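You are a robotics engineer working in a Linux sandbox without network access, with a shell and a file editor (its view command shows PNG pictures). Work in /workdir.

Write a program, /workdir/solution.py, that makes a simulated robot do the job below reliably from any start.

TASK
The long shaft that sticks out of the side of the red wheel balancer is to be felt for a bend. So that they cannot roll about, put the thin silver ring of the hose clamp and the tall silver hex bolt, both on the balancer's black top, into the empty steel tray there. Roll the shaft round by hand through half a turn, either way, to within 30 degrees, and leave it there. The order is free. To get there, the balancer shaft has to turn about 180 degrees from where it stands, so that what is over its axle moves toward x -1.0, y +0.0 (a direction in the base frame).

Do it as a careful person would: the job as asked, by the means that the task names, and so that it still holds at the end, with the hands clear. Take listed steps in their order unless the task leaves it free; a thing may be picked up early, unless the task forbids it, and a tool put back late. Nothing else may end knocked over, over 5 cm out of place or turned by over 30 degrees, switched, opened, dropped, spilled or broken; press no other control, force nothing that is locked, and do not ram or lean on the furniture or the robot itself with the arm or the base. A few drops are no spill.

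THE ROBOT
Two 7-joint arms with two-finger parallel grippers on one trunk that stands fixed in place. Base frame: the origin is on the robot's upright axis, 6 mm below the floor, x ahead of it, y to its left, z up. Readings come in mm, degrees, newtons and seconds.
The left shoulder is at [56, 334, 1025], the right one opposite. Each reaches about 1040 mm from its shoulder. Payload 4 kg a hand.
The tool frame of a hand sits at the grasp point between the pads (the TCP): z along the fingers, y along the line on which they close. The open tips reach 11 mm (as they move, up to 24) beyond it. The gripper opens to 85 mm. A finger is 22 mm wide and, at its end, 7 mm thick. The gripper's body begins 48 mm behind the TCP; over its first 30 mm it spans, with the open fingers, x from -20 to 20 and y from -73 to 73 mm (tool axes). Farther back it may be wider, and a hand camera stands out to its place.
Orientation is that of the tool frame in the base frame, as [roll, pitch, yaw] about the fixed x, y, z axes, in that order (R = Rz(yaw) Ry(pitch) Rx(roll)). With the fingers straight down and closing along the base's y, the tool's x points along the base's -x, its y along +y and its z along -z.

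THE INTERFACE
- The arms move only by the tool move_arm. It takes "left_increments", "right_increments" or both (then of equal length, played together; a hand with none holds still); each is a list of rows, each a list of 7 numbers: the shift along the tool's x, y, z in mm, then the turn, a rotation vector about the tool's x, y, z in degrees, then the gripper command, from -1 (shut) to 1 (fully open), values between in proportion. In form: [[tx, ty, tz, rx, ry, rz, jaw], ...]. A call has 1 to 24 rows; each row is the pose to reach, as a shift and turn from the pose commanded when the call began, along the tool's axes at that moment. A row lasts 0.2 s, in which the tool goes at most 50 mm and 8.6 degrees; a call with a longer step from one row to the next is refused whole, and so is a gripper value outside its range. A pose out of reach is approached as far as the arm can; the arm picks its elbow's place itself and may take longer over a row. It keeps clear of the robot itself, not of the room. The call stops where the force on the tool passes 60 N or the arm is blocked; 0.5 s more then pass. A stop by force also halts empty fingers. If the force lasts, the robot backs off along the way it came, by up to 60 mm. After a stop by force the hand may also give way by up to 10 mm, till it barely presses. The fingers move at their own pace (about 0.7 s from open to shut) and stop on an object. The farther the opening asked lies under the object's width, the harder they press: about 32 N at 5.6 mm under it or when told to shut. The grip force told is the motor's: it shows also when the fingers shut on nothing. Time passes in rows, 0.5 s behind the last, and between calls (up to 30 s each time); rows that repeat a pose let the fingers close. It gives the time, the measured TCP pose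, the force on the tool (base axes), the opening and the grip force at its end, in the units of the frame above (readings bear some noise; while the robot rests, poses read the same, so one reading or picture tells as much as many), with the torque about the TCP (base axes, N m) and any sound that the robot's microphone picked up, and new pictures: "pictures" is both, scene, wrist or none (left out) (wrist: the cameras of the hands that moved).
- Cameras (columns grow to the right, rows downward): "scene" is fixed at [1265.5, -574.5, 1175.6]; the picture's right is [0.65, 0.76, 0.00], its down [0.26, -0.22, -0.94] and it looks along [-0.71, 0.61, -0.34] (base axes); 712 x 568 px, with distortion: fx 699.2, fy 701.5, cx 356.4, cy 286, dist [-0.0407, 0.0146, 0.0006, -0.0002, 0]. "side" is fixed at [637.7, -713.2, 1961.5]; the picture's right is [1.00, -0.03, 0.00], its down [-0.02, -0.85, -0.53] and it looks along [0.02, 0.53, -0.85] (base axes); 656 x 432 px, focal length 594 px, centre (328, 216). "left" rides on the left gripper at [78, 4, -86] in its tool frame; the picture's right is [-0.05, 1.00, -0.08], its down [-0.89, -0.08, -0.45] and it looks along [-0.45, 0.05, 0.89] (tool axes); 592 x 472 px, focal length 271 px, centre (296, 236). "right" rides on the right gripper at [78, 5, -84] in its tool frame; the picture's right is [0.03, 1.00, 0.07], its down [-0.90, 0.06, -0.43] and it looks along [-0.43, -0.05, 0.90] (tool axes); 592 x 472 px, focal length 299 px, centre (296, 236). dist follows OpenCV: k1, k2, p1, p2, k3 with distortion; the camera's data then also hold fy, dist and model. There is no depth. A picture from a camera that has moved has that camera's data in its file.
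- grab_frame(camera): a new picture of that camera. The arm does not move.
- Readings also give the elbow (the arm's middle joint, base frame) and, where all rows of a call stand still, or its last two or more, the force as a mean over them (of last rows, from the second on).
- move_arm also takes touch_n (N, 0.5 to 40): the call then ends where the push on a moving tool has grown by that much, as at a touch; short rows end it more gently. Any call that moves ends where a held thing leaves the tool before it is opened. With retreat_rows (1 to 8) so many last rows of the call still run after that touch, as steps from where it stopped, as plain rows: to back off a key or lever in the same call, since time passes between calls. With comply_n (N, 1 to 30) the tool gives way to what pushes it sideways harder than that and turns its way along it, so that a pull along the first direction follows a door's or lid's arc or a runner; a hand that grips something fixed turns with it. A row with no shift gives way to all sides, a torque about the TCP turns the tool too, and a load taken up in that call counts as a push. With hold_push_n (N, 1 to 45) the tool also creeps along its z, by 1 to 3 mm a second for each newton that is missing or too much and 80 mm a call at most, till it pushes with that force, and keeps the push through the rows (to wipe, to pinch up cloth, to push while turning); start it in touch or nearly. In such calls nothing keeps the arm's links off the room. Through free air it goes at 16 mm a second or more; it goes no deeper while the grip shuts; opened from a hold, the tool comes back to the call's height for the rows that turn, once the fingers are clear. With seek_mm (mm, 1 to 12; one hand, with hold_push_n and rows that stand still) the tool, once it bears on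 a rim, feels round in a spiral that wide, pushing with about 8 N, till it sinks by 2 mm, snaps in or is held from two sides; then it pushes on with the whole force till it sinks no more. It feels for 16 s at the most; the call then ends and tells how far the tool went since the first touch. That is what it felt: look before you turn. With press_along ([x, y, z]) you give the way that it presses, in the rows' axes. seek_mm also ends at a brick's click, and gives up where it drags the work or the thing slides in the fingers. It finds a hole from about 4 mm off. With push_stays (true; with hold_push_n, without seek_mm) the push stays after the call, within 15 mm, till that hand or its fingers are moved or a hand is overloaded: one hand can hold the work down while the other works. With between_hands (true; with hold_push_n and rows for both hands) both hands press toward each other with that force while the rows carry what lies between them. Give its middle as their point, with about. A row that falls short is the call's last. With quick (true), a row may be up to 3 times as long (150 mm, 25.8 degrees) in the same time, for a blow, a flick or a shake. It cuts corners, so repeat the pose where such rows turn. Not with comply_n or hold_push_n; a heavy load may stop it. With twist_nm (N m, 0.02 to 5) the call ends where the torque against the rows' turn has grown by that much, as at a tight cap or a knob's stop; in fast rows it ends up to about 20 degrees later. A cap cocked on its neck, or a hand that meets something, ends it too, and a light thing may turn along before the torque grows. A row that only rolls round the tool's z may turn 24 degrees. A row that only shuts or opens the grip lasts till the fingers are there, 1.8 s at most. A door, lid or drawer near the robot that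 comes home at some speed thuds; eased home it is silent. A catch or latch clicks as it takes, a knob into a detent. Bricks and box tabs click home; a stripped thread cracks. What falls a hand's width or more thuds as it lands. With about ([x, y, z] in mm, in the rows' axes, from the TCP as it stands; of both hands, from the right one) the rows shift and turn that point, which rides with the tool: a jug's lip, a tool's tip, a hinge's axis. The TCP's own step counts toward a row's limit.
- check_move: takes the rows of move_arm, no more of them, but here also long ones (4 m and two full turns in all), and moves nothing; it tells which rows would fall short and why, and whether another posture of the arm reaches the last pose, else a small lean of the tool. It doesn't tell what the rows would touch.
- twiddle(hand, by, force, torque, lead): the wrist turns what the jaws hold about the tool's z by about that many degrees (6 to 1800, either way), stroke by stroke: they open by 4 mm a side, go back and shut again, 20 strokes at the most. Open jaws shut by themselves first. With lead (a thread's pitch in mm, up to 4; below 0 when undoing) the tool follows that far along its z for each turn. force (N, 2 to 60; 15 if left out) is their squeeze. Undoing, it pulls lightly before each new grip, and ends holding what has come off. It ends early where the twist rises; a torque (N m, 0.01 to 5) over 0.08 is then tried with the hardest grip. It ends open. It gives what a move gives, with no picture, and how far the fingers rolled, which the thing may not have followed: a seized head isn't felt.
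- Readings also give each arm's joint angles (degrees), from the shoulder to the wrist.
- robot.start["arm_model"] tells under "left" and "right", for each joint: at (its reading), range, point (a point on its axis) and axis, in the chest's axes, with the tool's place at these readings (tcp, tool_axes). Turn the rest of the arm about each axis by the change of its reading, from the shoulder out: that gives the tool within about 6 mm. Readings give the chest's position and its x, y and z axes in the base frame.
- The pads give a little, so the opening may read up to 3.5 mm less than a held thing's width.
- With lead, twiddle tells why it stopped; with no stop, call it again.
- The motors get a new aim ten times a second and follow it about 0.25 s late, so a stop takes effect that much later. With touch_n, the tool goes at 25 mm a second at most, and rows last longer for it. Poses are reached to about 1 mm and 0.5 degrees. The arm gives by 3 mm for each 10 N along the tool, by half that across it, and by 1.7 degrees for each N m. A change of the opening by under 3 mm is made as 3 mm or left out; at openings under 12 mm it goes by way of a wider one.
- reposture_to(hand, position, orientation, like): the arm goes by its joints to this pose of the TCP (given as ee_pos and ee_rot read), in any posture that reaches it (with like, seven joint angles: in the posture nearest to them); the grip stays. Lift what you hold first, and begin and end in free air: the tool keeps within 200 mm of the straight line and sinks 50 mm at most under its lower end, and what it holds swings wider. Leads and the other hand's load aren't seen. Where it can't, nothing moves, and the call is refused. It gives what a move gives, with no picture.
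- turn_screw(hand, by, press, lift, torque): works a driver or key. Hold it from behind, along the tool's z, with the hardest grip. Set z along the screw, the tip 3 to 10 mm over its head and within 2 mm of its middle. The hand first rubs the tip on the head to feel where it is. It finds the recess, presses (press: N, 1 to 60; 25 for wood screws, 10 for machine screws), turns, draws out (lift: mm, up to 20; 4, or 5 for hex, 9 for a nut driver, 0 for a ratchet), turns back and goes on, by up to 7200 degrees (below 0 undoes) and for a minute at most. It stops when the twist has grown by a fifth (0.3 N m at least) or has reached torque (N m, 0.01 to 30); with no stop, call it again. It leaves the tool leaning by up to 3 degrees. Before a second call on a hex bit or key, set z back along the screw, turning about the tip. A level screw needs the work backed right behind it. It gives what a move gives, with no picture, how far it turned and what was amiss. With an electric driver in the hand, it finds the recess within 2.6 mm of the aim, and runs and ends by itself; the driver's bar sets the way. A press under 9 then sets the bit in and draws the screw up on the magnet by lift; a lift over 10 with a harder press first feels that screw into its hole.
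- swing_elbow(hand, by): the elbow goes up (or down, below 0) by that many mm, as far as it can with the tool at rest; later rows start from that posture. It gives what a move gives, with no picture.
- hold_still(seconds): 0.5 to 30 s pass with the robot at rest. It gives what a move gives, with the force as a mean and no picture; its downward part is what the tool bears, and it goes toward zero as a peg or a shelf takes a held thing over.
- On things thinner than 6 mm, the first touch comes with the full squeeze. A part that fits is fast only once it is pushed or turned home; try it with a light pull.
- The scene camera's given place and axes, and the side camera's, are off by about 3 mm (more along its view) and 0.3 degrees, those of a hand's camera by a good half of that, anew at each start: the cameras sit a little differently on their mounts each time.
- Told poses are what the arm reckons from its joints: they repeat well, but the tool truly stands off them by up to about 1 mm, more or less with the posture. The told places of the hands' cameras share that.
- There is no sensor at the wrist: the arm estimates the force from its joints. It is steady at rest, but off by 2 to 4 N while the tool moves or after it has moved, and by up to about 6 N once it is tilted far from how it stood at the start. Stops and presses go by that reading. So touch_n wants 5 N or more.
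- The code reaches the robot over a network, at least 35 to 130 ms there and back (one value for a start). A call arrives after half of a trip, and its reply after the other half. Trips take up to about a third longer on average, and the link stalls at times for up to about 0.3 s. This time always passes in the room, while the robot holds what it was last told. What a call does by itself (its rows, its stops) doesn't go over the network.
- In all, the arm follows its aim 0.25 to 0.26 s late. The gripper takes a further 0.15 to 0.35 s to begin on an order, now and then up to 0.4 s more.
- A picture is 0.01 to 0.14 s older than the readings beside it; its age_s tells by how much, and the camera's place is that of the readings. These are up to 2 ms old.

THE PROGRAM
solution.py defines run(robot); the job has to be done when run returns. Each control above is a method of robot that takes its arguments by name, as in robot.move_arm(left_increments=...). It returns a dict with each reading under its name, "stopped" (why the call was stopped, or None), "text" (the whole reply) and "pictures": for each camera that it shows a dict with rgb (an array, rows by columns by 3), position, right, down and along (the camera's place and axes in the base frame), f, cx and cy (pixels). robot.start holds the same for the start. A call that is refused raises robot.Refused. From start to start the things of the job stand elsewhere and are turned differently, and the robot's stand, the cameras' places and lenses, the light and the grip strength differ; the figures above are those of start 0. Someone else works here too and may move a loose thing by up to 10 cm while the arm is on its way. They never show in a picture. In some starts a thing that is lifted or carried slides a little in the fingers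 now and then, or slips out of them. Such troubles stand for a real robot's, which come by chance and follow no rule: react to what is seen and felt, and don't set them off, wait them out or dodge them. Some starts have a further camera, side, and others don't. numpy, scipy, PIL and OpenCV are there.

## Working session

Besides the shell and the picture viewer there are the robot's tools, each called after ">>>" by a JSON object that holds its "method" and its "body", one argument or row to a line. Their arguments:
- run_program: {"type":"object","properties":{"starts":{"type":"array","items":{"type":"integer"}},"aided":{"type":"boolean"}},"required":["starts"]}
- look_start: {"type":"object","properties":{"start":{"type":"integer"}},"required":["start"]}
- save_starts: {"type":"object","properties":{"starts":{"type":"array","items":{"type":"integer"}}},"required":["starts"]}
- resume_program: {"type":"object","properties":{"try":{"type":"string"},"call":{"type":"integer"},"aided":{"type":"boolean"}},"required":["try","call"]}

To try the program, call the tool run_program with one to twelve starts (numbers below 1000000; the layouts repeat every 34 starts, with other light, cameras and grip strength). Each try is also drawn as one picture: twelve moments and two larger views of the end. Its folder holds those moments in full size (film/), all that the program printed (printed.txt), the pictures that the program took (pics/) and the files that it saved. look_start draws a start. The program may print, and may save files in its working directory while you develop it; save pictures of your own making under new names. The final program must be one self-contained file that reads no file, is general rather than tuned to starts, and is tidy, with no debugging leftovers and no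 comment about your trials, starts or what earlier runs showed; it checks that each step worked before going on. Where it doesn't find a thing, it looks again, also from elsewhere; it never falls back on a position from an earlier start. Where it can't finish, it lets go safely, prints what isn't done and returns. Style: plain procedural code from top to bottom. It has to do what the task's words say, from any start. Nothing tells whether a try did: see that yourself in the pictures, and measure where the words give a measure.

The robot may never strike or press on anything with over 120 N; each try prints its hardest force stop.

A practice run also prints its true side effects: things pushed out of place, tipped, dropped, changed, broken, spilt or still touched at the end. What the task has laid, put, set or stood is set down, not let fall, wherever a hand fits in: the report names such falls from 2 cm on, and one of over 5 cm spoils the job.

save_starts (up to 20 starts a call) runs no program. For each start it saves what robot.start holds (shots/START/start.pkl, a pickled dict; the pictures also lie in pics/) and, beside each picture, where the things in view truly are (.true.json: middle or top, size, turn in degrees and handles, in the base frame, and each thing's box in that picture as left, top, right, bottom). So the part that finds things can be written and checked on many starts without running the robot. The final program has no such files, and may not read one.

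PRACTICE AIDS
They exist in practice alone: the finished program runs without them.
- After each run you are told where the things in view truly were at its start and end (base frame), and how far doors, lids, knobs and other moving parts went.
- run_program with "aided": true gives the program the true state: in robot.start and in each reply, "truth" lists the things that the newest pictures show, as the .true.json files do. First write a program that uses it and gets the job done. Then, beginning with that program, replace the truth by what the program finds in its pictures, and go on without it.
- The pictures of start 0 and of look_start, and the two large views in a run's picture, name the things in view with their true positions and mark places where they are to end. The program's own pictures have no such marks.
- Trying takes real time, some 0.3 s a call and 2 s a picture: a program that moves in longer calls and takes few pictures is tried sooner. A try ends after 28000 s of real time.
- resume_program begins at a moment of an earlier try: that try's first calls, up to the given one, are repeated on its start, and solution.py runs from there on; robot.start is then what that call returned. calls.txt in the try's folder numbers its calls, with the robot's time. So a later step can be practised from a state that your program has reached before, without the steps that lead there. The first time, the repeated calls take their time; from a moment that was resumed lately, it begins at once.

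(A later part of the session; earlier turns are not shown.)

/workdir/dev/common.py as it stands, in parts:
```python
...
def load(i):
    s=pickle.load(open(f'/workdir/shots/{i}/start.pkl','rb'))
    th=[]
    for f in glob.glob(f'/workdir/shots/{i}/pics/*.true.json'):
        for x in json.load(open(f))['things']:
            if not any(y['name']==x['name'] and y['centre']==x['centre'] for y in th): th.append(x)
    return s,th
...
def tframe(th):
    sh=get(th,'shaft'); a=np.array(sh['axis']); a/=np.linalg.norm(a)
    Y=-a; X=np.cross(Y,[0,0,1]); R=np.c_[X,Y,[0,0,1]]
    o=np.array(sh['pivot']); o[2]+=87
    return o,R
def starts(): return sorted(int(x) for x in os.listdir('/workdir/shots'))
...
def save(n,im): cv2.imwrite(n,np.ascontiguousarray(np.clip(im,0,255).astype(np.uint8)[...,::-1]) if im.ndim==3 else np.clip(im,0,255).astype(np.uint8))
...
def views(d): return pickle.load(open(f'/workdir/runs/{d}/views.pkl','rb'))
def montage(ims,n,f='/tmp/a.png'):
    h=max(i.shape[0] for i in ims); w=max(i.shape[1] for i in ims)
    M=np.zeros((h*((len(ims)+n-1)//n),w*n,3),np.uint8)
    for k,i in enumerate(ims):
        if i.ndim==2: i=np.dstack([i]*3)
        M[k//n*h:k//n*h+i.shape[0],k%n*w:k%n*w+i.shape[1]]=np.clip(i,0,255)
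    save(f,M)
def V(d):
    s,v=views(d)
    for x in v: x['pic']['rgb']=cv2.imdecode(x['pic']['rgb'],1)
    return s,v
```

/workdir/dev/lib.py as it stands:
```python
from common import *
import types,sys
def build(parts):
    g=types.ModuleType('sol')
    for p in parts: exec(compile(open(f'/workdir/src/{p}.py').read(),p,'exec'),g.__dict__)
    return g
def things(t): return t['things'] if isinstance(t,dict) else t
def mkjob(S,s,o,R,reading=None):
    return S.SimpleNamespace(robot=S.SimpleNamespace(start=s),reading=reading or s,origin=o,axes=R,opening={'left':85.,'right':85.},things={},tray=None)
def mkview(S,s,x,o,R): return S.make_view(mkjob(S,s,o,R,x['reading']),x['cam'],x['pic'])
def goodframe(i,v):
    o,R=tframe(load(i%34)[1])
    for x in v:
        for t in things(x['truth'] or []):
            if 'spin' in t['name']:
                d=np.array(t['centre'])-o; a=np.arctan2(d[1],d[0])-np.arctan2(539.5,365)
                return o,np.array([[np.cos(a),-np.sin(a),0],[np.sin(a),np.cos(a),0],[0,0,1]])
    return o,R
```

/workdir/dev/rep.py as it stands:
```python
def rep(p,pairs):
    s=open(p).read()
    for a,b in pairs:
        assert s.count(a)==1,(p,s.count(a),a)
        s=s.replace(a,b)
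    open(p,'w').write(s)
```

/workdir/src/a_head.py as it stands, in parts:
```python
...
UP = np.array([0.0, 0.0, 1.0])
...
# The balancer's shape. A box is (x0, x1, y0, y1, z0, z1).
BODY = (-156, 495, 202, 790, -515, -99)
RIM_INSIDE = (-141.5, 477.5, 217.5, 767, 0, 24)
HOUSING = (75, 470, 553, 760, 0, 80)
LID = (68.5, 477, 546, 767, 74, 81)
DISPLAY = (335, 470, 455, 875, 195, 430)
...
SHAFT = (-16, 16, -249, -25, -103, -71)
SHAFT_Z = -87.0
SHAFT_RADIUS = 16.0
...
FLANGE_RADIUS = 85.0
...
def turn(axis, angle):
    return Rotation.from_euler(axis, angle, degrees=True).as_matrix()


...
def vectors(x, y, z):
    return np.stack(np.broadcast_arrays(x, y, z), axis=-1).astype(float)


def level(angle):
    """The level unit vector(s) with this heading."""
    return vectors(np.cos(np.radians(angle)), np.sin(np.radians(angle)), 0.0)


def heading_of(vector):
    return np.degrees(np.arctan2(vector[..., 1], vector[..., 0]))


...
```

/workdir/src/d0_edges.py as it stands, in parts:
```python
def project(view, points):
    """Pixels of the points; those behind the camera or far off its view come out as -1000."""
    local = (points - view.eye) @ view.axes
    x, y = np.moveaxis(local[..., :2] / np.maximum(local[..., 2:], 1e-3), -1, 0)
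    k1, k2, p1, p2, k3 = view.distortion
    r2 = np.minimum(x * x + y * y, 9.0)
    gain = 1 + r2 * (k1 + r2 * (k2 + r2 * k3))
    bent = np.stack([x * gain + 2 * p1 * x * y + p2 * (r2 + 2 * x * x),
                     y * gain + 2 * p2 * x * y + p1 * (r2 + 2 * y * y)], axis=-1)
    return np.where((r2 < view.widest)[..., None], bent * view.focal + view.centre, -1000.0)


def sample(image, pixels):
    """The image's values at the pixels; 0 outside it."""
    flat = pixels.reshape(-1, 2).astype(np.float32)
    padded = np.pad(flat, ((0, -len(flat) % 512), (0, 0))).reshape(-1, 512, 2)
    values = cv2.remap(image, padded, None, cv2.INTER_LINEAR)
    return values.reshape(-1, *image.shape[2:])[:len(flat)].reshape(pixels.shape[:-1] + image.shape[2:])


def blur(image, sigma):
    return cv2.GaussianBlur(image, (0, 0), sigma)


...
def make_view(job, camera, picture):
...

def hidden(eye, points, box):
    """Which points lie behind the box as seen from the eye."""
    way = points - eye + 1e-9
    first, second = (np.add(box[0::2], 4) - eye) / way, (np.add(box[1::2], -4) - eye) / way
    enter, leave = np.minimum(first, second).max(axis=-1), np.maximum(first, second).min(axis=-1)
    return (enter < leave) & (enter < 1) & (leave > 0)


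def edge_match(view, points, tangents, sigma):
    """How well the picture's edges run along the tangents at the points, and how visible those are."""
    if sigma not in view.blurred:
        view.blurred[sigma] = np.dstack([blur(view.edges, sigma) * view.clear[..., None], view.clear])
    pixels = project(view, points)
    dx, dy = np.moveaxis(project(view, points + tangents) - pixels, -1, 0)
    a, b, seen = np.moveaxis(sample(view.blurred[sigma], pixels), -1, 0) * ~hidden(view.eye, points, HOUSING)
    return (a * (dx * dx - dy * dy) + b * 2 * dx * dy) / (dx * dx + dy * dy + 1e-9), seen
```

View /tmp/a.png

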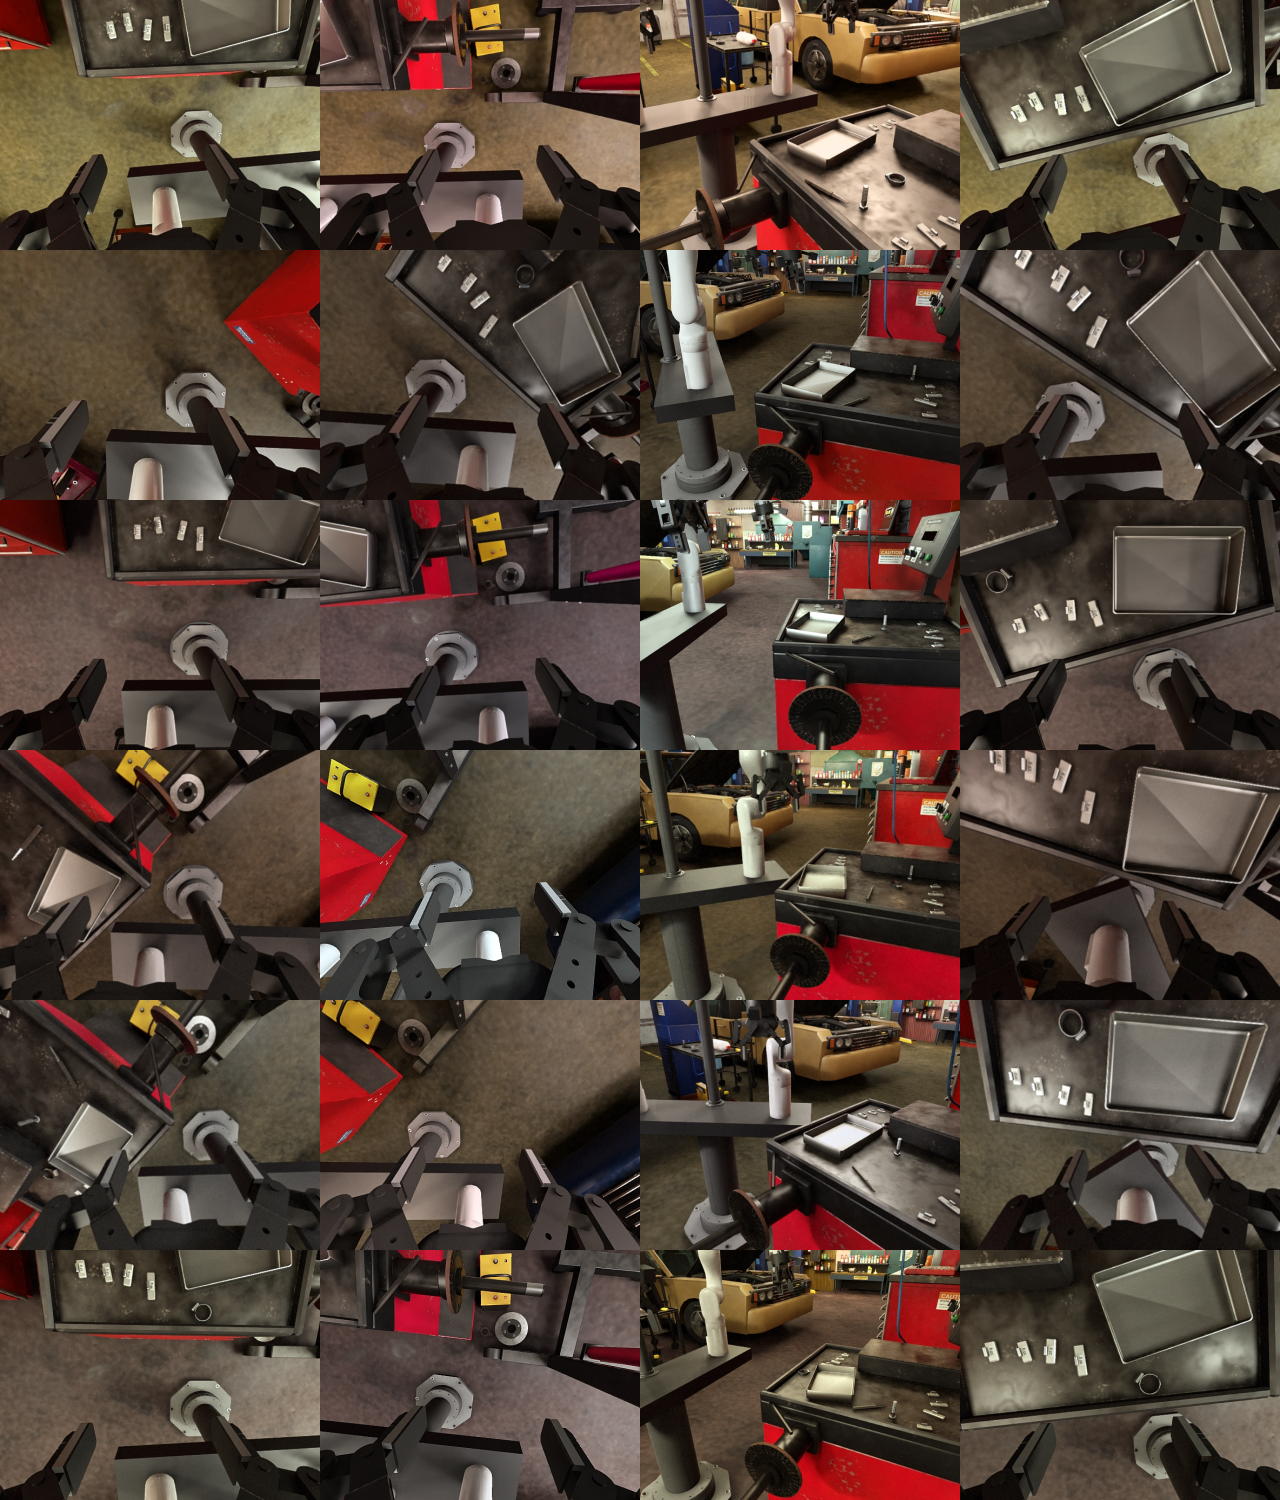

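```bash
cd /workdir; python3 - <<'E'
import sys; sys.path.insert(0,'dev')
from rep import rep
rep('src/d0_edges.py',[('def project(view, points):','# ---------------------------------------------------------------- reading pictures\n\ndef project(view, points):'),
('''def hidden(eye, points, box):
    """Which points lie behind the box as seen from the eye."""
    way = points - eye + 1e-9
    first, second = (np.add(box[0::2], 4) - eye) / way, (np.add(box[1::2], -4) - eye) / way
    enter, leave = np.minimum(first, second).max(axis=-1), np.maximum(first, second).min(axis=-1)
    return (enter < leave) & (enter < 1) & (leave > 0)
''','''def entry(eye, rays, box):
    """At how many times its length each ray from the eye enters the box; infinite if it misses."""
    first, second = (box[0::2] - eye) / (rays + 1e-9), (box[1::2] - eye) / (rays + 1e-9)
    enter, leave = np.minimum(first, second).max(axis=-1), np.maximum(first, second).min(axis=-1)
    return np.where((enter < leave) & (leave > 0), enter, np.inf)
'''),
('* ~hidden(view.eye, points, HOUSING)','* (entry(view.eye, points - view.eye, HOUSING) > 0.95)')])
s=open('src/d0_edges.py').read().rstrip('\n')+'''


def outline_score(views, points, tangents, sigma):
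    """How well each outline (a row of points) follows edges in the pictures that show it."""
    match, seen = np.sum([edge_match(view, points, tangents, sigma) for view in views], axis=(0, -1))
    return match / np.maximum(seen, points.shape[-2])


def climb(score, start, steps, halvings=3):
    """Improve some figures by ever smaller steps. The score rates many rows of figures at once."""
    best = np.array(start, float)
    offsets = np.array(list(product(*((0, -step, step) if step else (0,) for step in steps))), float)
    for _ in range(40):
        scores = score(best + offsets)
        best = best + offsets[scores.argmax()]
        if scores.argmax() == 0:
            offsets, halvings = offsets / 2, halvings - 1
            if halvings < 0:
                break
    return scores.max(), best


def grid(*ranges):
    return np.stack(np.meshgrid(*ranges, indexing="ij"), axis=-1).reshape(-1, len(ranges)).astype(float)


def turned(points, yaws):
    """The points turned about the upright axis by each of the yaws."""
    return points[..., :1] * level(yaws)[:, None] + points[..., 1:2] * level(yaws + 90)[:, None] + points * UP


def polygon_edges(corners, count):
    """Points and tangents along the sides of one polygon, or of several."""
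    sides = np.roll(corners, -1, axis=-2) - corners
    points = corners[..., None, :] + (np.arange(count)[:, None] + 0.5) / count * sides[..., None, :]
    tangents = np.repeat(sides / np.linalg.norm(sides, axis=-1, keepdims=True), count, axis=-2)
    return points.reshape(tangents.shape), tangents


def rectangle_edges(x0, x1, y0, y1, z, count):
    return polygon_edges(np.stack([vectors(x, y, z) for x, y in ((x0, y0), (x1, y0), (x1, y1), (x0, y1))], -2), count)


'''
open('src/d0_edges.py','w').write(s)
E
cat > src/d1_balancer.py <<'E'
# ---------------------------------------------------------------- finding the balancer

def red_score(view, spacing):
    """A score for balancer poses (x, y, z, yaw): is the picture red where the body shows, and not elsewhere on it?"""
    red, green, _ = np.moveaxis(blur(view.rgb.astype(np.float32), 1.5), -1, 0)
    redness = blur(np.clip(((red - green) / (red + green + 15) - 0.35) / 0.2, 0, 1), spacing / 3)
    pixels = grid(*(np.arange(spacing / 2, size, spacing) for size in redness.shape[::-1]))
    rays = vectors(*((pixels - view.centre) / view.focal).T, 1) @ view.axes.T
    is_red, clear = (sample(image, project(view, view.eye + 500 * rays)) for image in (redness, view.clear))

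    def score(poses):
        eyes, local_rays = turned((view.eye - poses[:, :3])[:, None], -poses[:, 3]), turned(rays, -poses[:, 3])
        body = entry(eyes, local_rays, BODY)
        black = np.min([entry(eyes, local_rays, box) for box in BLACK_PARTS], axis=0)
        return (clear * ((body < black) * (2 * is_red - 1) - (black < body) * is_red)).mean(axis=1)
    return score


def guess_balancer(view):
    """A few distinct poses that would explain the red in this picture."""
    poses = grid(np.arange(0, 1001, 60), np.arange(-1100, 601, 60), [TOP_HEIGHT], np.arange(-72, 73, 12))
    rough, fine = red_score(view, 28), red_score(view, 12)
    scores = np.concatenate([rough(part) for part in np.array_split(poses, 20)])
    guesses = []
    for _ in range(6):
        best = poses[scores.argmax()]
        scores[(np.abs(poses - best) < (130, 130, 1, 20)).all(axis=1)] = -1
        guesses.append(climb(fine, best, (20, 20, 0, 4), 2))
    return sorted(guesses, key=lambda guess: -guess[0])

E
python3 - <<'E'
import sys; sys.path.insert(0,'dev')
from rep import rep
rep('src/a_head.py',[('BODY = (-156, 495, 202, 790, -515, -99)\n','''TOP_HEIGHT = 762.0
BODY = (-156, 495, 202, 790, -700, -99)
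BLACK_PARTS = ((-164, 500, 195, 790, -99, 24), (-75, 75, 0, 10, -162, -12), (-45, 45, 10, 202, -132, -42))
''')])
E
cat > dev/t1.py <<'E'
from lib import *
import time
from multiprocessing import Pool
S=build(['a_head','b_move','d0_edges','d1_balancer'])
def one(i):
    s,th=load(i); o,R=tframe(th); T=np.r_[o,S.heading_of(R[:,0])]
    job=mkjob(S,s,np.zeros(3),np.eye(3)); t=time.time()
    g=S.guess_balancer(S.make_view(job,'scene',s['pictures']['scene']))
    return '%d %.3f %s %d %.0fs |'%(i,g[0][0],(g[0][1]-T).round().astype(int),sum(np.abs(x[1]-T).max()<50 for x in g),time.time()-t)
if __name__=='__main__':
    r=Pool(2).map(one,starts())
    for k in range(0,len(r),3): print(*r[k:k+3])
E
cd dev; OMP_NUM_THREADS=1 python3 t1.py
```

```text
0 0.021 [-52  13  -5  -4] 0 3s | 1 0.025 [-44  13   5  -1] 2 3s | 2 0.016 [ 106 -199   -2   19] 0 3s |
3 0.086 [ 8 10 -3  1] 1 3s | 4 0.029 [-27   2   9  -3] 2 3s | 5 0.103 [-4 -2  5  0] 3 3s |
6 0.092 [ 8  1  8 -1] 2 4s | 7 0.059 [ 11 -13   5   1] 1 4s | 8 0.095 [ 2 14  3 -1] 2 4s |
9 0.053 [-210  653   -1  -82] 2 3s | 10 0.105 [18  5  1  2] 2 4s | 11 0.036 [-50   7   7  -2] 0 3s |
12 0.054 [-21  17  -1  -2] 3 4s | 13 0.063 [-21   3  -5  -1] 3 4s | 14 0.069 [-5  0 -7  0] 3 3s |
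15 0.065 [-51  34   2  -4] 0 4s | 16 0.083 [3 1 0 2] 3 4s | 17 0.038 [-64  33  -4  -2] 0 3s |
18 0.085 [ 1 -3  7  0] 1 3s | 19 0.094 [ 5  1 -9  2] 1 3s | 20 0.083 [5 2 8 0] 2 4s |
21 0.068 [-170  703    2  -92] 2 4s | 22 0.081 [-1  4  3 -1] 2 4s | 23 0.070 [  4 -30   7   2] 1 3s |
24 0.087 [ 0 18 -4  0] 2 3s | 25 0.017 [-45  22  -7  -3] 2 3s | 26 0.084 [-14  -3   4   0] 3 4s |
27 0.100 [ 2 -3 -3  2] 2 3s | 28 0.078 [ 5  8 -6  1] 2 3s | 29 0.032 [-43  26   7  -8] 2 3s |
30 0.095 [-2  6 -7  1] 2 3s | 31 0.010 [-18  53   4  -5] 0 2s | 32 0.077 [-5 16 -2 -2] 3 3s |
33 0.082 [-25  -7   1  -2] 2 3s | 34 0.017 [-62  18  -5  -3] 0 3s | 35 0.052 [-44  13   5  -3] 3 3s |
36 0.032 [ 6 46 -2 -5] 2 3s | 37 0.077 [-212  680   -3  -89] 1 3s | 38 0.036 [-32   2   9  -3] 2 3s |
47 0.067 [-21   8  -5  -1] 2 3s |
```

```bash
cd /workdir; python3 - <<'E'
s=open('src/d1_balancer.py').read()
s=s[:s.index('def guess_balancer')]+'''def flange_edges(y):
    angles = np.radians(np.arange(0, 360, 15))
    return (vectors(FLANGE_RADIUS * np.sin(angles), y, SHAFT_Z + FLANGE_RADIUS * np.cos(angles)),
            vectors(np.cos(angles), 0, -np.sin(angles)))


def shaft_edges(eye):
    """The two sides of the shaft as seen from the eye."""
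    side = np.cross(eye - (0, 0, SHAFT_Z), (0, 1, 0))
    axle = vectors(0, np.linspace(SHAFT[2] + 12, SHAFT[3] - 20, 12), SHAFT_Z)
    points = np.vstack([axle + sign * SHAFT_RADIUS * side / np.linalg.norm(side) for sign in (-1, 1)])
    return points, np.zeros_like(points) + (0, 1, 0)


def balancer_edges(count):
    """The clear edges of the balancer: its rim's top, the housing's lid, the body's top and the flange."""
    parts = [rectangle_edges(*np.add(RIM_INSIDE[:4], (-out, out, -out, out)), z, count) for out, z in RIM_PROFILE]
    parts += [rectangle_edges(*LID[:4], HOUSING[5], count), rectangle_edges(*BODY[:4], BODY[5], count), flange_edges(0)]
    return [np.vstack(column) for column in zip(*parts)]


def pose_score(views, edges, sigma):
    """A score for poses (x, y, z, yaw) of a body with these edges."""
    points, tangents = edges
    return lambda poses: outline_score(views, poses[:, None, :3] + turned(points, poses[:, 3]),
                                       turned(tangents, poses[:, 3]), sigma)


def best_rows(score, rows, count):
    scores = np.concatenate([score(part) for part in np.array_split(rows, len(rows) // 400 + 1)])
    return rows[np.argsort(-scores)[:count]]


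def search_balancer(views):
    """The balancer's pose in the base frame and its score: first by its red body, then by its edges."""
    rough, fine = ([red_score(view, spacing) for view in views] for spacing in (36, 18))
    poses = grid(np.arange(0, 1001, 60), np.arange(-1100, 601, 60), [TOP_HEIGHT], np.arange(-72, 73, 12))
    poses = best_rows(lambda rows: sum(score(rows) for score in rough), poses, 300)
    offsets = grid(np.arange(-22.5, 30, 15), np.arange(-22.5, 30, 15), [0], np.arange(-4.8, 6, 2.4))
    poses = best_rows(pose_score(views, balancer_edges(4), 6), (poses[:, None] + offsets).reshape(-1, 4), 600)
    edges = balancer_edges(10)
    both = lambda sigma: lambda rows: pose_score(views, edges, sigma)(rows) + sum(score(rows) for score in fine)
    fits = [climb(pose_score(views, edges, 3), pose, (6, 6, 4, 0.8), 2)[1] for pose in best_rows(both(6), poses, 8)]
    return climb(pose_score(views, edges, 1.5), best_rows(both(3), np.array(fits), 1)[0], (2, 2, 2, 0.25), 2)

'''
open('src/d1_balancer.py','w').write(s)
import sys; sys.path.insert(0,'dev')
from rep import rep
rep('src/a_head.py',[('HOUSING = (','RIM_PROFILE = ((0, 18), (6, 24), (16.5, 24), (22.5, 18))\nHOUSING = (')])
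E
cat >> dev/lib.py <<'E'
def allruns(): return sorted(os.path.basename(os.path.dirname(f)) for f in glob.glob('/workdir/runs/0[01]*/views.pkl') if os.path.basename(os.path.dirname(f))[:3]>='008')
def show(r,n):
    for k in range(0,len(r),n): print(*r[k:k+n])
def pmap(f,xs):
    from multiprocessing import Pool
    return Pool(2).map(f,xs,1)
import time
cv2.setNumThreads(1)
E
cat > dev/t1.py <<'E'
from lib import *
S=build(['a_head','b_move','d0_edges','d1_balancer'])
def one(i):
    if isinstance(i,str):
        s,v=V(i); o,R=goodframe(int(i.split('start')[1]),v); o=tframe(things(v[2]['truth']))[0]; W=[mkview(S,s,x,np.zeros(3),np.eye(3)) for x in v[:3]]; i=i[9:]
    else:
        s,th=load(i); o,R=tframe(th); job=mkjob(S,s,np.zeros(3),np.eye(3)); W=[S.make_view(job,c,s['pictures'][c]) for c in ('scene','left','right')]
    T=np.r_[o,S.heading_of(R[:,0])]; t=time.time()
    g=S.search_balancer(W)
    return '%s %.3f %s %.0fs |'%(i,g[0],(g[1]-T).round().astype(int),time.time()-t)
if __name__=='__main__':
    show(pmap(one,allruns()+starts()),4)
    A=np.array([load(i)[0][h+'_elbow'] for i in starts() for h in ('left','right')]); print(A.min(0),A.max(0))
    A=np.array([load(i)[0][h+'_ee_pos'] for i in starts() for h in ('left','right')]); print(A.min(0),A.max(0))
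E
cd dev; export OMP_NUM_THREADS=1; python3 t1.py
```

```text
70 0.423 [ 2 -2 -6  0] 7s | 75 0.337 [ 0  5 -4  0] 6s | 84 0.372 [-2  0  2  0] 7s | 92 0.353 [2 0 6 0] 7s |
97 0.389 [-2 -2 -4 -1] 6s | 102 0.382 [ 1 -1 -8  0] 6s | 103 0.399 [0 1 0 0] 6s | 104 0.305 [ 4  2 -4 -1] 6s |
105 0.410 [2 2 3 0] 7s | 106 0.353 [-2  0  3  0] 7s | 107 0.312 [ 0  8 -6  0] 7s | 108 0.379 [-2  6 -4  0] 7s |
109 0.324 [-2  1  0  0] 7s | 110 0.395 [1 0 2 0] 7s | 111 0.421 [-1 12 -8  0] 7s | 126 0.353 [-2  8 -6  0] 7s |
135 0.320 [ 2  2 -9  0] 7s | 105 0.411 [2 2 3 0] 7s | 108 0.379 [-2  6 -4  0] 7s | 115 0.325 [-3 -2  2  0] 7s |
120 0.372 [ 3  4 -3  0] 7s | 127 0.362 [-1  3 -2  0] 7s | 129 0.315 [-5 14  0  0] 7s | 132 0.380 [ 0  2 -2  0] 7s |
134 0.407 [-4  0  3  0] 6s | 0 0.424 [-4  0 -6 -1] 7s | 1 0.360 [-1  0  5  0] 6s | 2 0.370 [0 1 2 0] 7s |
3 0.338 [-1  0  1  0] 6s | 4 0.369 [ 1  1 -7  0] 7s | 5 0.392 [-2  8 -4  0] 6s | 6 0.361 [ 4 12 -4  0] 7s |
7 0.406 [ 3  4 -5  0] 6s | 8 0.342 [-2  2  5  1] 6s | 9 0.370 [ 0  7 -4  0] 6s | 10 0.339 [0 4 0 1] 6s |
11 0.392 [-10   2   0   0] 6s | 12 0.348 [ 3 10 -5  1] 6s | 13 0.364 [2 6 1 0] 6s | 14 0.385 [-1 -4 -4  0] 6s |
15 0.381 [-2 11  1  0] 5s | 16 0.337 [ 0 10 -2  0] 6s | 17 0.394 [ 0 12 -2  1] 6s | 18 0.341 [ 0  4 -4  0] 6s |
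19 0.330 [-2  2 -4  0] 6s | 20 0.355 [2 2 0 0] 6s | 21 0.328 [0 2 0 0] 6s | 22 0.368 [ 2  0 -3  0] 6s |
23 0.340 [ 6  2 -8  0] 6s | 24 0.354 [ 0  2 -1  0] 6s | 25 0.436 [-3  7 -4  0] 6s | 26 0.347 [ 0 10 -6  0] 6s |
27 0.339 [  2   5 -10   0] 6s | 28 0.322 [ 0  2 -2  1] 6s | 29 0.393 [4 4 2 1] 6s | 30 0.385 [ 2 10 -5  0] 6s |
31 0.355 [  0   8 -14   0] 6s | 32 0.361 [ 0 10  0  0] 6s | 33 0.332 [-1  0  3 -1] 7s | 34 0.376 [4 6 2 0] 6s |
35 0.425 [-4  0  0  0] 7s | 36 0.320 [-2  6 -7  0] 7s | 37 0.332 [ 2  0 -1  0] 7s | 38 0.314 [-2  3 -4  0] 7s |
47 0.425 [2 6 0 1] 7s |
[  73.9 -509.2 1285. ] [ 311.1  550.1 1444.2]
[ 168.4 -613.   991.1] [ 538.4  687.7 1124.3]
```

```bash
cd /workdir; cat >> src/d1_balancer.py <<'E'

def fit_balancer(views):
    """The score and the small pose change that make the balancer's edges fit close pictures best."""
    edges = balancer_edges(12)
    yaw = climb(pose_score(views, edges, 5), np.zeros(4), (4, 4, 4, 0.5))[1][3]
    middle = vectors(0, 490, 0)
    shifts = np.arange(-15, 16, 3)
    poses = grid(shifts, shifts, shifts, [yaw]) + [*(middle - turn("z", yaw) @ middle), 0]
    fine = pose_score(views, edges, 1)
    return max((climb(fine, pose, (1, 1, 1, 0.12), 1) for pose in best_rows(pose_score(views, edges, 1.5), poses, 5)),
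               key=lambda fit: fit[0])

E
cat > dev/t2.py <<'E'
from lib import *
S=build(['a_head','b_move','d0_edges','d1_balancer'])
def one(i):
    s,v=V(i); o,R=goodframe(int(i.split('start')[1]),v); o=tframe(things(v[2]['truth']))[0]
    rng=np.random.default_rng(len(v)); o2=o+rng.uniform(-9,9,3); R2=R@S.turn('z',rng.uniform(-1,1))
    W=[mkview(S,s,x,o2,R2) for x in v[3:10]]; out=i[9:]
    for n in (3,7):
        t=time.time(); sc,p=S.fit_balancer(W[:n]); o3=o2+R2@p[:3]; R3=R2@S.turn('z',p[3]); m=np.array([0,490,0])
        out+=' %.2f %s %.1f'%(sc,((o3+R3@m-o-R@m)@R).round().astype(int),S.heading_of(R3[:,0])-S.heading_of(R[:,0]))
    return out+' %.0fs |'%(time.time()-t)
if __name__=='__main__': show(pmap(one,allruns()),2)
E
cd dev; export OMP_NUM_THREADS=1; python3 t2.py
```

```text
70 0.40 [3 5 0] -0.1 0.45 [4 0 4] -0.2 2s | 75 0.28 [ 0  2 -2] -0.1 0.35 [ 0 -1  1] -0.3 3s |
84 0.33 [  4  -8 -16] -1.9 0.39 [ 2  6 -4] -0.2 2s | 92 0.38 [ 3  4 -1] -0.2 0.38 [4 0 4] -0.2 2s |
97 0.32 [ -2   7 -18] -0.2 0.37 [ 2  5 -7] -0.3 2s | 102 0.35 [ -4  -3 -11] -0.2 0.40 [1 2 5] -0.1 2s |
103 0.37 [ 0 -5 -5] -0.3 0.43 [1 1 0] -0.2 2s | 104 0.31 [ -6 -10 -27] -0.0 0.41 [3 1 4] -0.2 2s |
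105 0.40 [-2  8 -6] -0.3 0.42 [-1  2 -1] -0.1 3s | 106 0.30 [-2 -1 -4] -0.2 0.41 [0 1 1] -0.0 2s |
107 0.31 [  0 -11  -7] -0.4 0.38 [ 0  3 -1] -0.1 2s | 108 0.39 [ 1  5 -5] -0.2 0.41 [2 0 0] -0.1 2s |
109 0.37 [-1 -1  1] 0.0 0.36 [-2 -1  0] -0.0 3s | 110 0.39 [0 1 2] -0.1 0.43 [0 0 2] -0.0 3s |
111 0.27 [-1  4 -6] -0.2 0.34 [ 0  2 -1] -0.1 3s | 126 0.33 [ 0  6 -6] -0.2 0.42 [ 1  3 -1] -0.1 2s |
135 0.28 [ 1 -1 -4] -0.1 0.34 [ 1  0 -2] -0.2 2s | 105 0.38 [-2 -3 -6] -0.4 0.43 [-1  2 -1] -0.1 2s |
108 0.38 [ 2  6 -5] -0.2 0.41 [2 0 0] -0.1 2s | 115 0.35 [ 1  6 -4] -0.1 0.39 [2 2 0] -0.1 2s |
120 0.34 [-1 10 -4] -0.1 0.40 [0 4 1] -0.0 2s | 127 0.34 [-3 11 -5] -0.1 0.38 [-2  3 -2] -0.1 3s |
129 0.34 [-1  5 -8] -0.3 0.37 [ 1  0 -3] -0.2 2s | 132 0.34 [-3  1 -3] -0.3 0.44 [-3  1 -3] -0.1 2s |
134 0.33 [ -3  -4 -20] -0.3 0.44 [ 2  1 -2] -0.2 2s |
```

```bash
cd /workdir/dev; cat >> lib.py <<'E'
def draw(S,w,P,k=2,col=(0,255,0),im=None,gamma=.6):
    if im is None: im=cv2.resize(((w.rgb/255.)**gamma*255).astype(np.uint8),None,fx=k,fy=k,interpolation=cv2.INTER_CUBIC)
    for u in S.project(w,P.reshape(-1,3)): cv2.circle(im,tuple(np.round((u+.5)*k-.5).astype(int).tolist()),1,col,-1)
    return im
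E
python3 - <<'E'
from lib import *
S=build(['a_head','b_move','d0_edges','d1_balancer'])
i='008_start97'
s,v=V(i); o,R=goodframe(97,v); o=tframe(things(v[2]['truth']))[0]
W=[mkview(S,s,x,o,R) for x in v[3:10]]
sc,p=S.fit_balancer(W); P=S.balancer_edges(30)[0]; Q=P@S.turn('z',p[3]).T+p[:3]; print(sc,p)
montage([draw(S,w,Q,1.25)[:400] for w in W[:1]+W[2:]],2)
E
```

```text
0.36484192444093133 [-0.67252217  5.50728819 -7.5        -0.2525    ]
```

View /tmp/a.png

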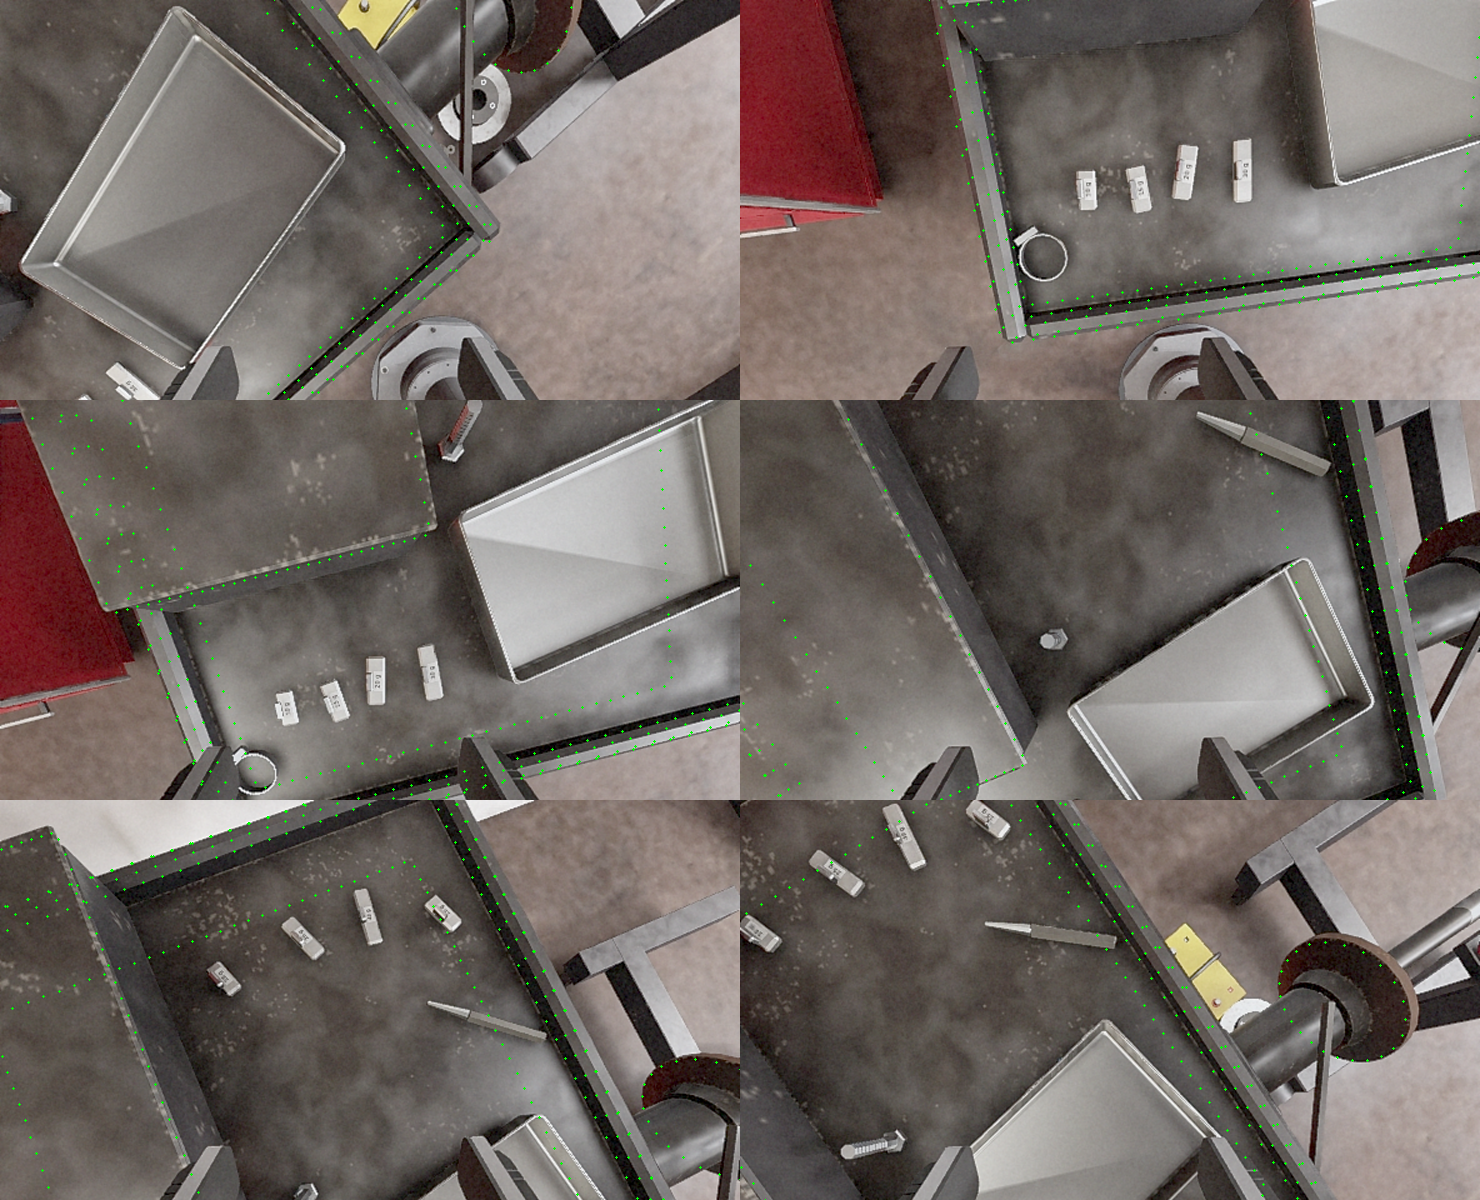

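```bash
cd /workdir/dev; cat >> lib.py <<'E'
def run_views(S,i):
    s,v=V(i); o,R=goodframe(int(i.split('start')[1]),v); o=tframe(things(v[2]['truth']))[0]
    return s,v,o,R
E
cat > t3.py <<'E'
from lib import *
S=build(['a_head','b_move','d0_edges','d1_balancer'])
lines={}
for nm,(ax,c,sg,lo,hi) in dict(front=(0,-141.5,-1,240,750),back=(0,477.5,1,240,540),right=(1,217.5,-1,-120,460),left=(1,767,1,-120,50)).items():
    for out,z in ((0,0),(0,18),(6,24),(16.5,24),(22.5,18)): lines[nm+str((out,z))]=(ax,c+sg*out,z,lo,hi)
lines.update(lidx=(0,68.5,80,560,755),lidy=(1,546,80,80,320),lidy2=(1,767,80,80,320),hx=(0,75,0,560,755),hy=(1,553,0,80,400))
D=S.grid(np.arange(-5,5.1,.5),np.arange(-8,8.1,1))
def one(i):
    s,v,o,R=run_views(S,i)
    W=[mkview(S,s,x,o,R) for x in v[3:24] if 'look_at' in x['who']]
    out=[]
    for ax,c,z,lo,hi in lines.values():
        t=np.linspace(lo,hi,30); P=S.vectors(c+D[:,:1],t,z+D[:,1:]) if ax==0 else S.vectors(t,c+D[:,:1],z+D[:,1:])
        out.append(S.outline_score(W,P,np.eye(3)[1-ax],1))
    return out
if __name__=='__main__':
    A=np.mean(pmap(one,allruns()),0)
    show(['%s %.2f/%.2f %s |'%(n,a[len(D)//2],a.max(),D[a.argmax()]) for n,a in zip(lines,A)],5)
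E
export OMP_NUM_THREADS=1; python3 t3.py
```

```text
front(0, 0) 0.58/0.62 [-2.5 -4. ] | front(0, 18) 0.51/0.60 [-5.  6.] | front(6, 24) 0.54/0.60 [ 0.5 -1. ] | front(16.5, 24) 0.48/0.50 [-2. -4.] | front(22.5, 18) 0.29/0.50 [4. 2.] |
back(0, 0) 0.16/0.32 [4. 8.] | back(0, 18) 0.15/0.39 [5. 5.] | back(6, 24) 0.35/0.39 [ 2.5 -3. ] | back(16.5, 24) 0.06/0.38 [-5. -5.] | back(22.5, 18) 0.17/0.37 [-4.5 -3. ] |
right(0, 0) 0.33/0.38 [ 5. -5.] | right(0, 18) 0.43/0.48 [ 0. -2.] | right(6, 24) 0.26/0.46 [ 5. -8.] | right(16.5, 24) 0.28/0.32 [-2. -4.] | right(22.5, 18) 0.25/0.32 [4. 2.] |
left(0, 0) 0.31/0.54 [-5. -2.] | left(0, 18) 0.45/0.59 [1.5 0. ] | left(6, 24) 0.12/0.59 [-4.5 -6. ] | left(16.5, 24) 0.32/0.55 [ 3.5 -2. ] | left(22.5, 18) 0.50/0.55 [-2.5  4. ] |
lidx 0.33/0.37 [ 1. -3.] | lidy 0.38/0.40 [0.5 0. ] | lidy2 0.04/0.25 [3.5 2. ] | hx 0.13/0.15 [-2.  3.] | hy 0.21/0.29 [-4.  6.] |
```

```bash
cd /workdir; python3 - <<'E'
import sys; sys.path.insert(0,'dev')
from rep import rep
rep('src/a_head.py',[('RIM_PROFILE = ((0, 18)','RIM_PROFILE = ((0, 0), (0, 18)'),('LID = (68.5, 477, 546, 767, 74, 81)','LID = (68.5, 477, 546, 771, 74, 79)'),('HOUSING = (75, 470, 553, 760, 0, 80)','HOUSING = (75, 470, 553, 764, 0, 78)')])
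rep('src/d1_balancer.py',[('''    parts += [rectangle_edges(*LID[:4], HOUSING[5], count), rectangle_edges(*BODY[:4], BODY[5], count), flange_edges(0)]
''','''    parts += [rectangle_edges(*LID[:4], LID[5], 3 * count), flange_edges(0)]
'''),("its rim's top, the housing's lid, the body's top and the flange","its rim, the housing's lid and the flange")])
rep('dev/t3.py',[('''    W=[mkview(S,s,x,o,R) for x in v[3:24]''','''    sc,p=S.fit_balancer([mkview(S,s,x,o,R) for x in v[3:10]]); o=o+R@p[:3]; R=R@S.turn('z',p[3])
    W=[mkview(S,s,x,o,R) for x in v[3:24]'''),('68.5,80','68.5,79'),('546,80','546,79'),('767,80','771,79'),('np.arange(-5,5.1,.5),np.arange(-8,8.1,1)','np.arange(-3,3.1,.5),np.arange(-3,3.1,1)')])
rep('dev/t2.py',[('for n in (3,7)','for n in (7,)'),('allruns()),2','allruns()),4')])
E
cd dev; export OMP_NUM_THREADS=1; python3 t2.py; python3 t3.py
```

```text
70 0.54 [4 0 5] -0.1 3s | 75 0.44 [ 0 -1  2] -0.2 4s | 84 0.46 [3 0 1] -0.2 3s | 92 0.46 [4 0 4] -0.1 3s |
97 0.46 [3 1 0] -0.0 3s | 102 0.49 [0 2 5] -0.2 4s | 103 0.53 [1 1 0] -0.2 3s | 104 0.50 [3 1 5] -0.1 3s |
105 0.52 [-2  2 -2] -0.1 3s | 106 0.50 [0 1 1] -0.0 3s | 107 0.47 [0 3 0] -0.0 3s | 108 0.50 [2 0 1] -0.0 3s |
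109 0.44 [-2 -1  1] 0.1 3s | 110 0.51 [0 0 2] -0.0 3s | 111 0.43 [ 0  2 -1] -0.1 4s | 126 0.52 [ 0  2 -2] -0.2 4s |
135 0.44 [ 1  0 -2] -0.2 3s | 105 0.53 [-2  2 -2] -0.1 4s | 108 0.50 [2 0 1] -0.1 3s | 115 0.46 [2 2 1] -0.1 3s |
120 0.49 [0 4 1] 0.0 3s | 127 0.46 [-2  2 -2] -0.1 3s | 129 0.45 [ 1  0 -2] -0.1 4s | 132 0.52 [-3  1 -2] -0.1 4s |
134 0.54 [ 2  1 -1] -0.1 3s |
front(0, 0) 0.67/0.74 [-1.5 -1. ] | front(0, 18) 0.67/0.70 [ 0. -1.] | front(6, 24) 0.77/0.82 [ 0. -1.] | front(16.5, 24) 0.61/0.62 [ 0. -1.] | front(22.5, 18) 0.38/0.56 [3. 0.] |
back(0, 0) 0.06/0.40 [-3. -3.] | back(0, 18) 0.07/0.35 [-3. -3.] | back(6, 24) 0.51/0.52 [ 3. -2.] | back(16.5, 24) 0.02/0.31 [-3. -3.] | back(22.5, 18) 0.13/0.37 [-3. -3.] |
right(0, 0) 0.31/0.43 [-1.5  0. ] | right(0, 18) 0.73/0.75 [-0.5 -1. ] | right(6, 24) 0.49/0.50 [-0.5 -1. ] | right(16.5, 24) 0.46/0.48 [-1.5 -2. ] | right(22.5, 18) 0.43/0.46 [2.5 2. ] |
left(0, 0) 0.27/0.49 [-3. -3.] | left(0, 18) 0.71/0.75 [ 1. -1.] | left(6, 24) 0.23/0.26 [ 2. -2.] | left(16.5, 24) 0.60/0.67 [ 1.5 -1. ] | left(22.5, 18) 0.57/0.64 [-3.  3.] |
lidx 0.50/0.50 [0. 0.] | lidy 0.46/0.47 [0. 1.] | lidy2 0.26/0.30 [-0.5  2. ] | hx 0.09/0.22 [-3.  2.] | hy 0.19/0.33 [-3.  2.] |
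```

```bash
cd /workdir; sed -i 's/^RIM_PROFILE = .*/RIM_PROFILE = ((1, 0), (0, 17), (6, 23), (17, 23), (22, 17))/' src/a_head.py
cd dev; cat > t4.py <<'E'
from lib import *
S=build(['a_head','b_move','d0_edges','d1_balancer'])
def pads(half=42.5,tip=11,th=6.5,L=37.5,x=11):
    parts=[]
    for s in (-1,1):
        parts.append(S.polygon_edges(S.vectors([x,-x,-x,x],s*half,[tip,tip,tip-L,tip-L]),8))
        parts.append(S.polygon_edges(S.vectors(x,s*np.array([half,half+th,half+th,half]),[tip,tip,tip-L,tip-L]),8))
    return [np.vstack(c) for c in zip(*parts)]
def toolviews(s,v):
    h=v[0]['cam']; W=[]
    for x in v:
        r=x['reading']; W.append(mkview(S,s,x,np.array(r[h+'_ee_pos']),S.turn('xyz',r[h+'_ee_rot'])))
    return W
def fit(W,e):
    r=np.arange(-6,6.1,1); p=S.best_rows(S.pose_score(W,e,2),S.grid(r,r,1.5*r,[0]),1)[0]
    return S.climb(S.pose_score(W,e,1),p,(.5,.5,.5,0),2)
def one(i):
    s,v,o,R=run_views(S,i); W=toolviews(s,v[3:10]); sc,c=fit(W,pads()); out=[]
    for k in (0,1):
        B=[mkview(S,s,x,o,R) for x in v[3:10]]
        for b,w in zip(B,W): b.eye=b.eye-k*b.axes@w.axes.T@c[:3]
        sc2,p=S.fit_balancer(B); m=np.array([0,490,0]); out+=[sc2,*(p[:3]+S.turn('z',p[3])@m-m)]
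    return [int(i[9:]),sc,*c[:3],*out]
if __name__=='__main__':
    np.set_printoptions(precision=2,suppress=True,linewidth=150)
    A=np.array(pmap(one,allruns())); print(A); print(A.mean(0)); print(A.std(0))
    s,v,o,R=run_views(S,'009_start102'); W=toolviews(s,v[3:10]); c=fit(W,pads())[1]
    save('/tmp/a.png',draw(S,W[4],pads()[0]+c[:3],3)[750:1200,250:1550])
E
export OMP_NUM_THREADS=1; python3 t4.py
```

```text
[[ 70.     0.11   6.12   2.75  -3.25   0.55   4.     0.     5.     0.58  -1.47   0.5   -0.5 ]
 [ 75.     0.12   3.5   -1.88   0.75   0.47   0.53  -1.     2.     0.46  -3.01  -2.5    1.  ]
 [ 84.     0.05   5.5    7.75  10.12   0.48   2.5    6.    -4.     0.43  -4.01  10.     8.  ]
 [ 92.     0.12   8.12   6.5   -9.38   0.47   4.     0.     5.     0.44  -3.    11.5  -12.5 ]
 [ 97.     0.03   4.62   1.38   8.12   0.48   2.93   0.51   0.     0.46  -3.03   5.     5.5 ]
 [102.     0.1    7.75   2.5   -4.25   0.51   0.49   2.     6.     0.48  -6.     5.    -2.  ]
 [103.     0.09   6.12  -2.25  -3.12   0.54   0.51   1.     0.5    0.52  -4.51  -0.5   -4.5 ]
 [104.     0.1    2.5   -2.75   5.38   0.51   2.49   0.5    5.5    0.52  -0.01  -3.5    8.5 ]
 [105.     0.06   7.12   5.88   7.88   0.54  -1.04   2.01  -0.5    0.48  -8.04  11.5    3.5 ]
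 [106.     0.04   3.38   0.75   4.38   0.51  -0.5    0.5    1.5    0.49  -5.99   2.     1.5 ]
 [107.     0.08   2.88   1.     3.25   0.47  -0.01   3.     0.5    0.48  -4.01   3.5    0.  ]
 [108.     0.09   3.62  -2.38   2.25   0.51   1.99   0.5    1.5    0.5   -1.99  -1.     2.  ]
 [109.     0.1    6.75   2.    -3.     0.45  -1.5   -1.5    1.5    0.43  -7.54  -0.    -4.  ]
 [110.     0.15  -0.5   -0.38   6.88   0.53  -0.01   0.5    2.5    0.52  -1.53   0.5    9.  ]
 [111.     0.05   4.5   -5.75  -9.     0.43  -0.03   1.5   -0.5    0.45  -2.5   -3.5  -10.5 ]
 [126.     0.1    0.38  -0.88   5.75   0.53   0.49   2.5   -1.     0.54  -0.99   2.     5.  ]
 [135.     0.05  -4.12  -5.5    0.25   0.44   1.01  -0.    -2.     0.4    6.93  -6.99  -0.5 ]
 [105.     0.06   5.75   6.5    9.62   0.54  -1.53   2.    -1.     0.48  -7.04  11.5    6.  ]
 [108.     0.1    3.5   -2.25   2.5    0.51   2.     0.5    1.     0.5   -2.01  -1.     2.5 ]
 [115.     0.07  -0.12   0.     7.12   0.47   2.01   2.     1.5    0.48   0.99   1.5    8.5 ]
 [120.     0.09   6.12   0.88  -3.62   0.5    0.47   4.     2.     0.48  -4.51   6.    -4.  ]
 [127.     0.06   5.75   0.12   4.5    0.48  -1.54   2.    -1.     0.44  -8.57   2.5    0.  ]
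 [129.     0.23  -3.88   1.     6.     0.47   0.01  -0.5   -2.     0.47   2.46   0.01   5.  ]
 [132.     0.19   2.     1.38   2.25   0.54  -2.51   1.    -2.     0.52  -5.01   3.    -1.  ]
 [134.     0.06   4.     2.38  -0.25   0.56   1.46   0.5   -0.5    0.55  -2.04   3.    -2.5 ]]
[108.56   0.09   3.65   0.75   2.04   0.5    0.73   1.18   0.86   0.48  -3.06   2.4    0.96]
[16.6   0.05  3.19  3.39  5.33  0.04  1.68  1.57  2.48  0.04  3.39  4.77  5.44]
```

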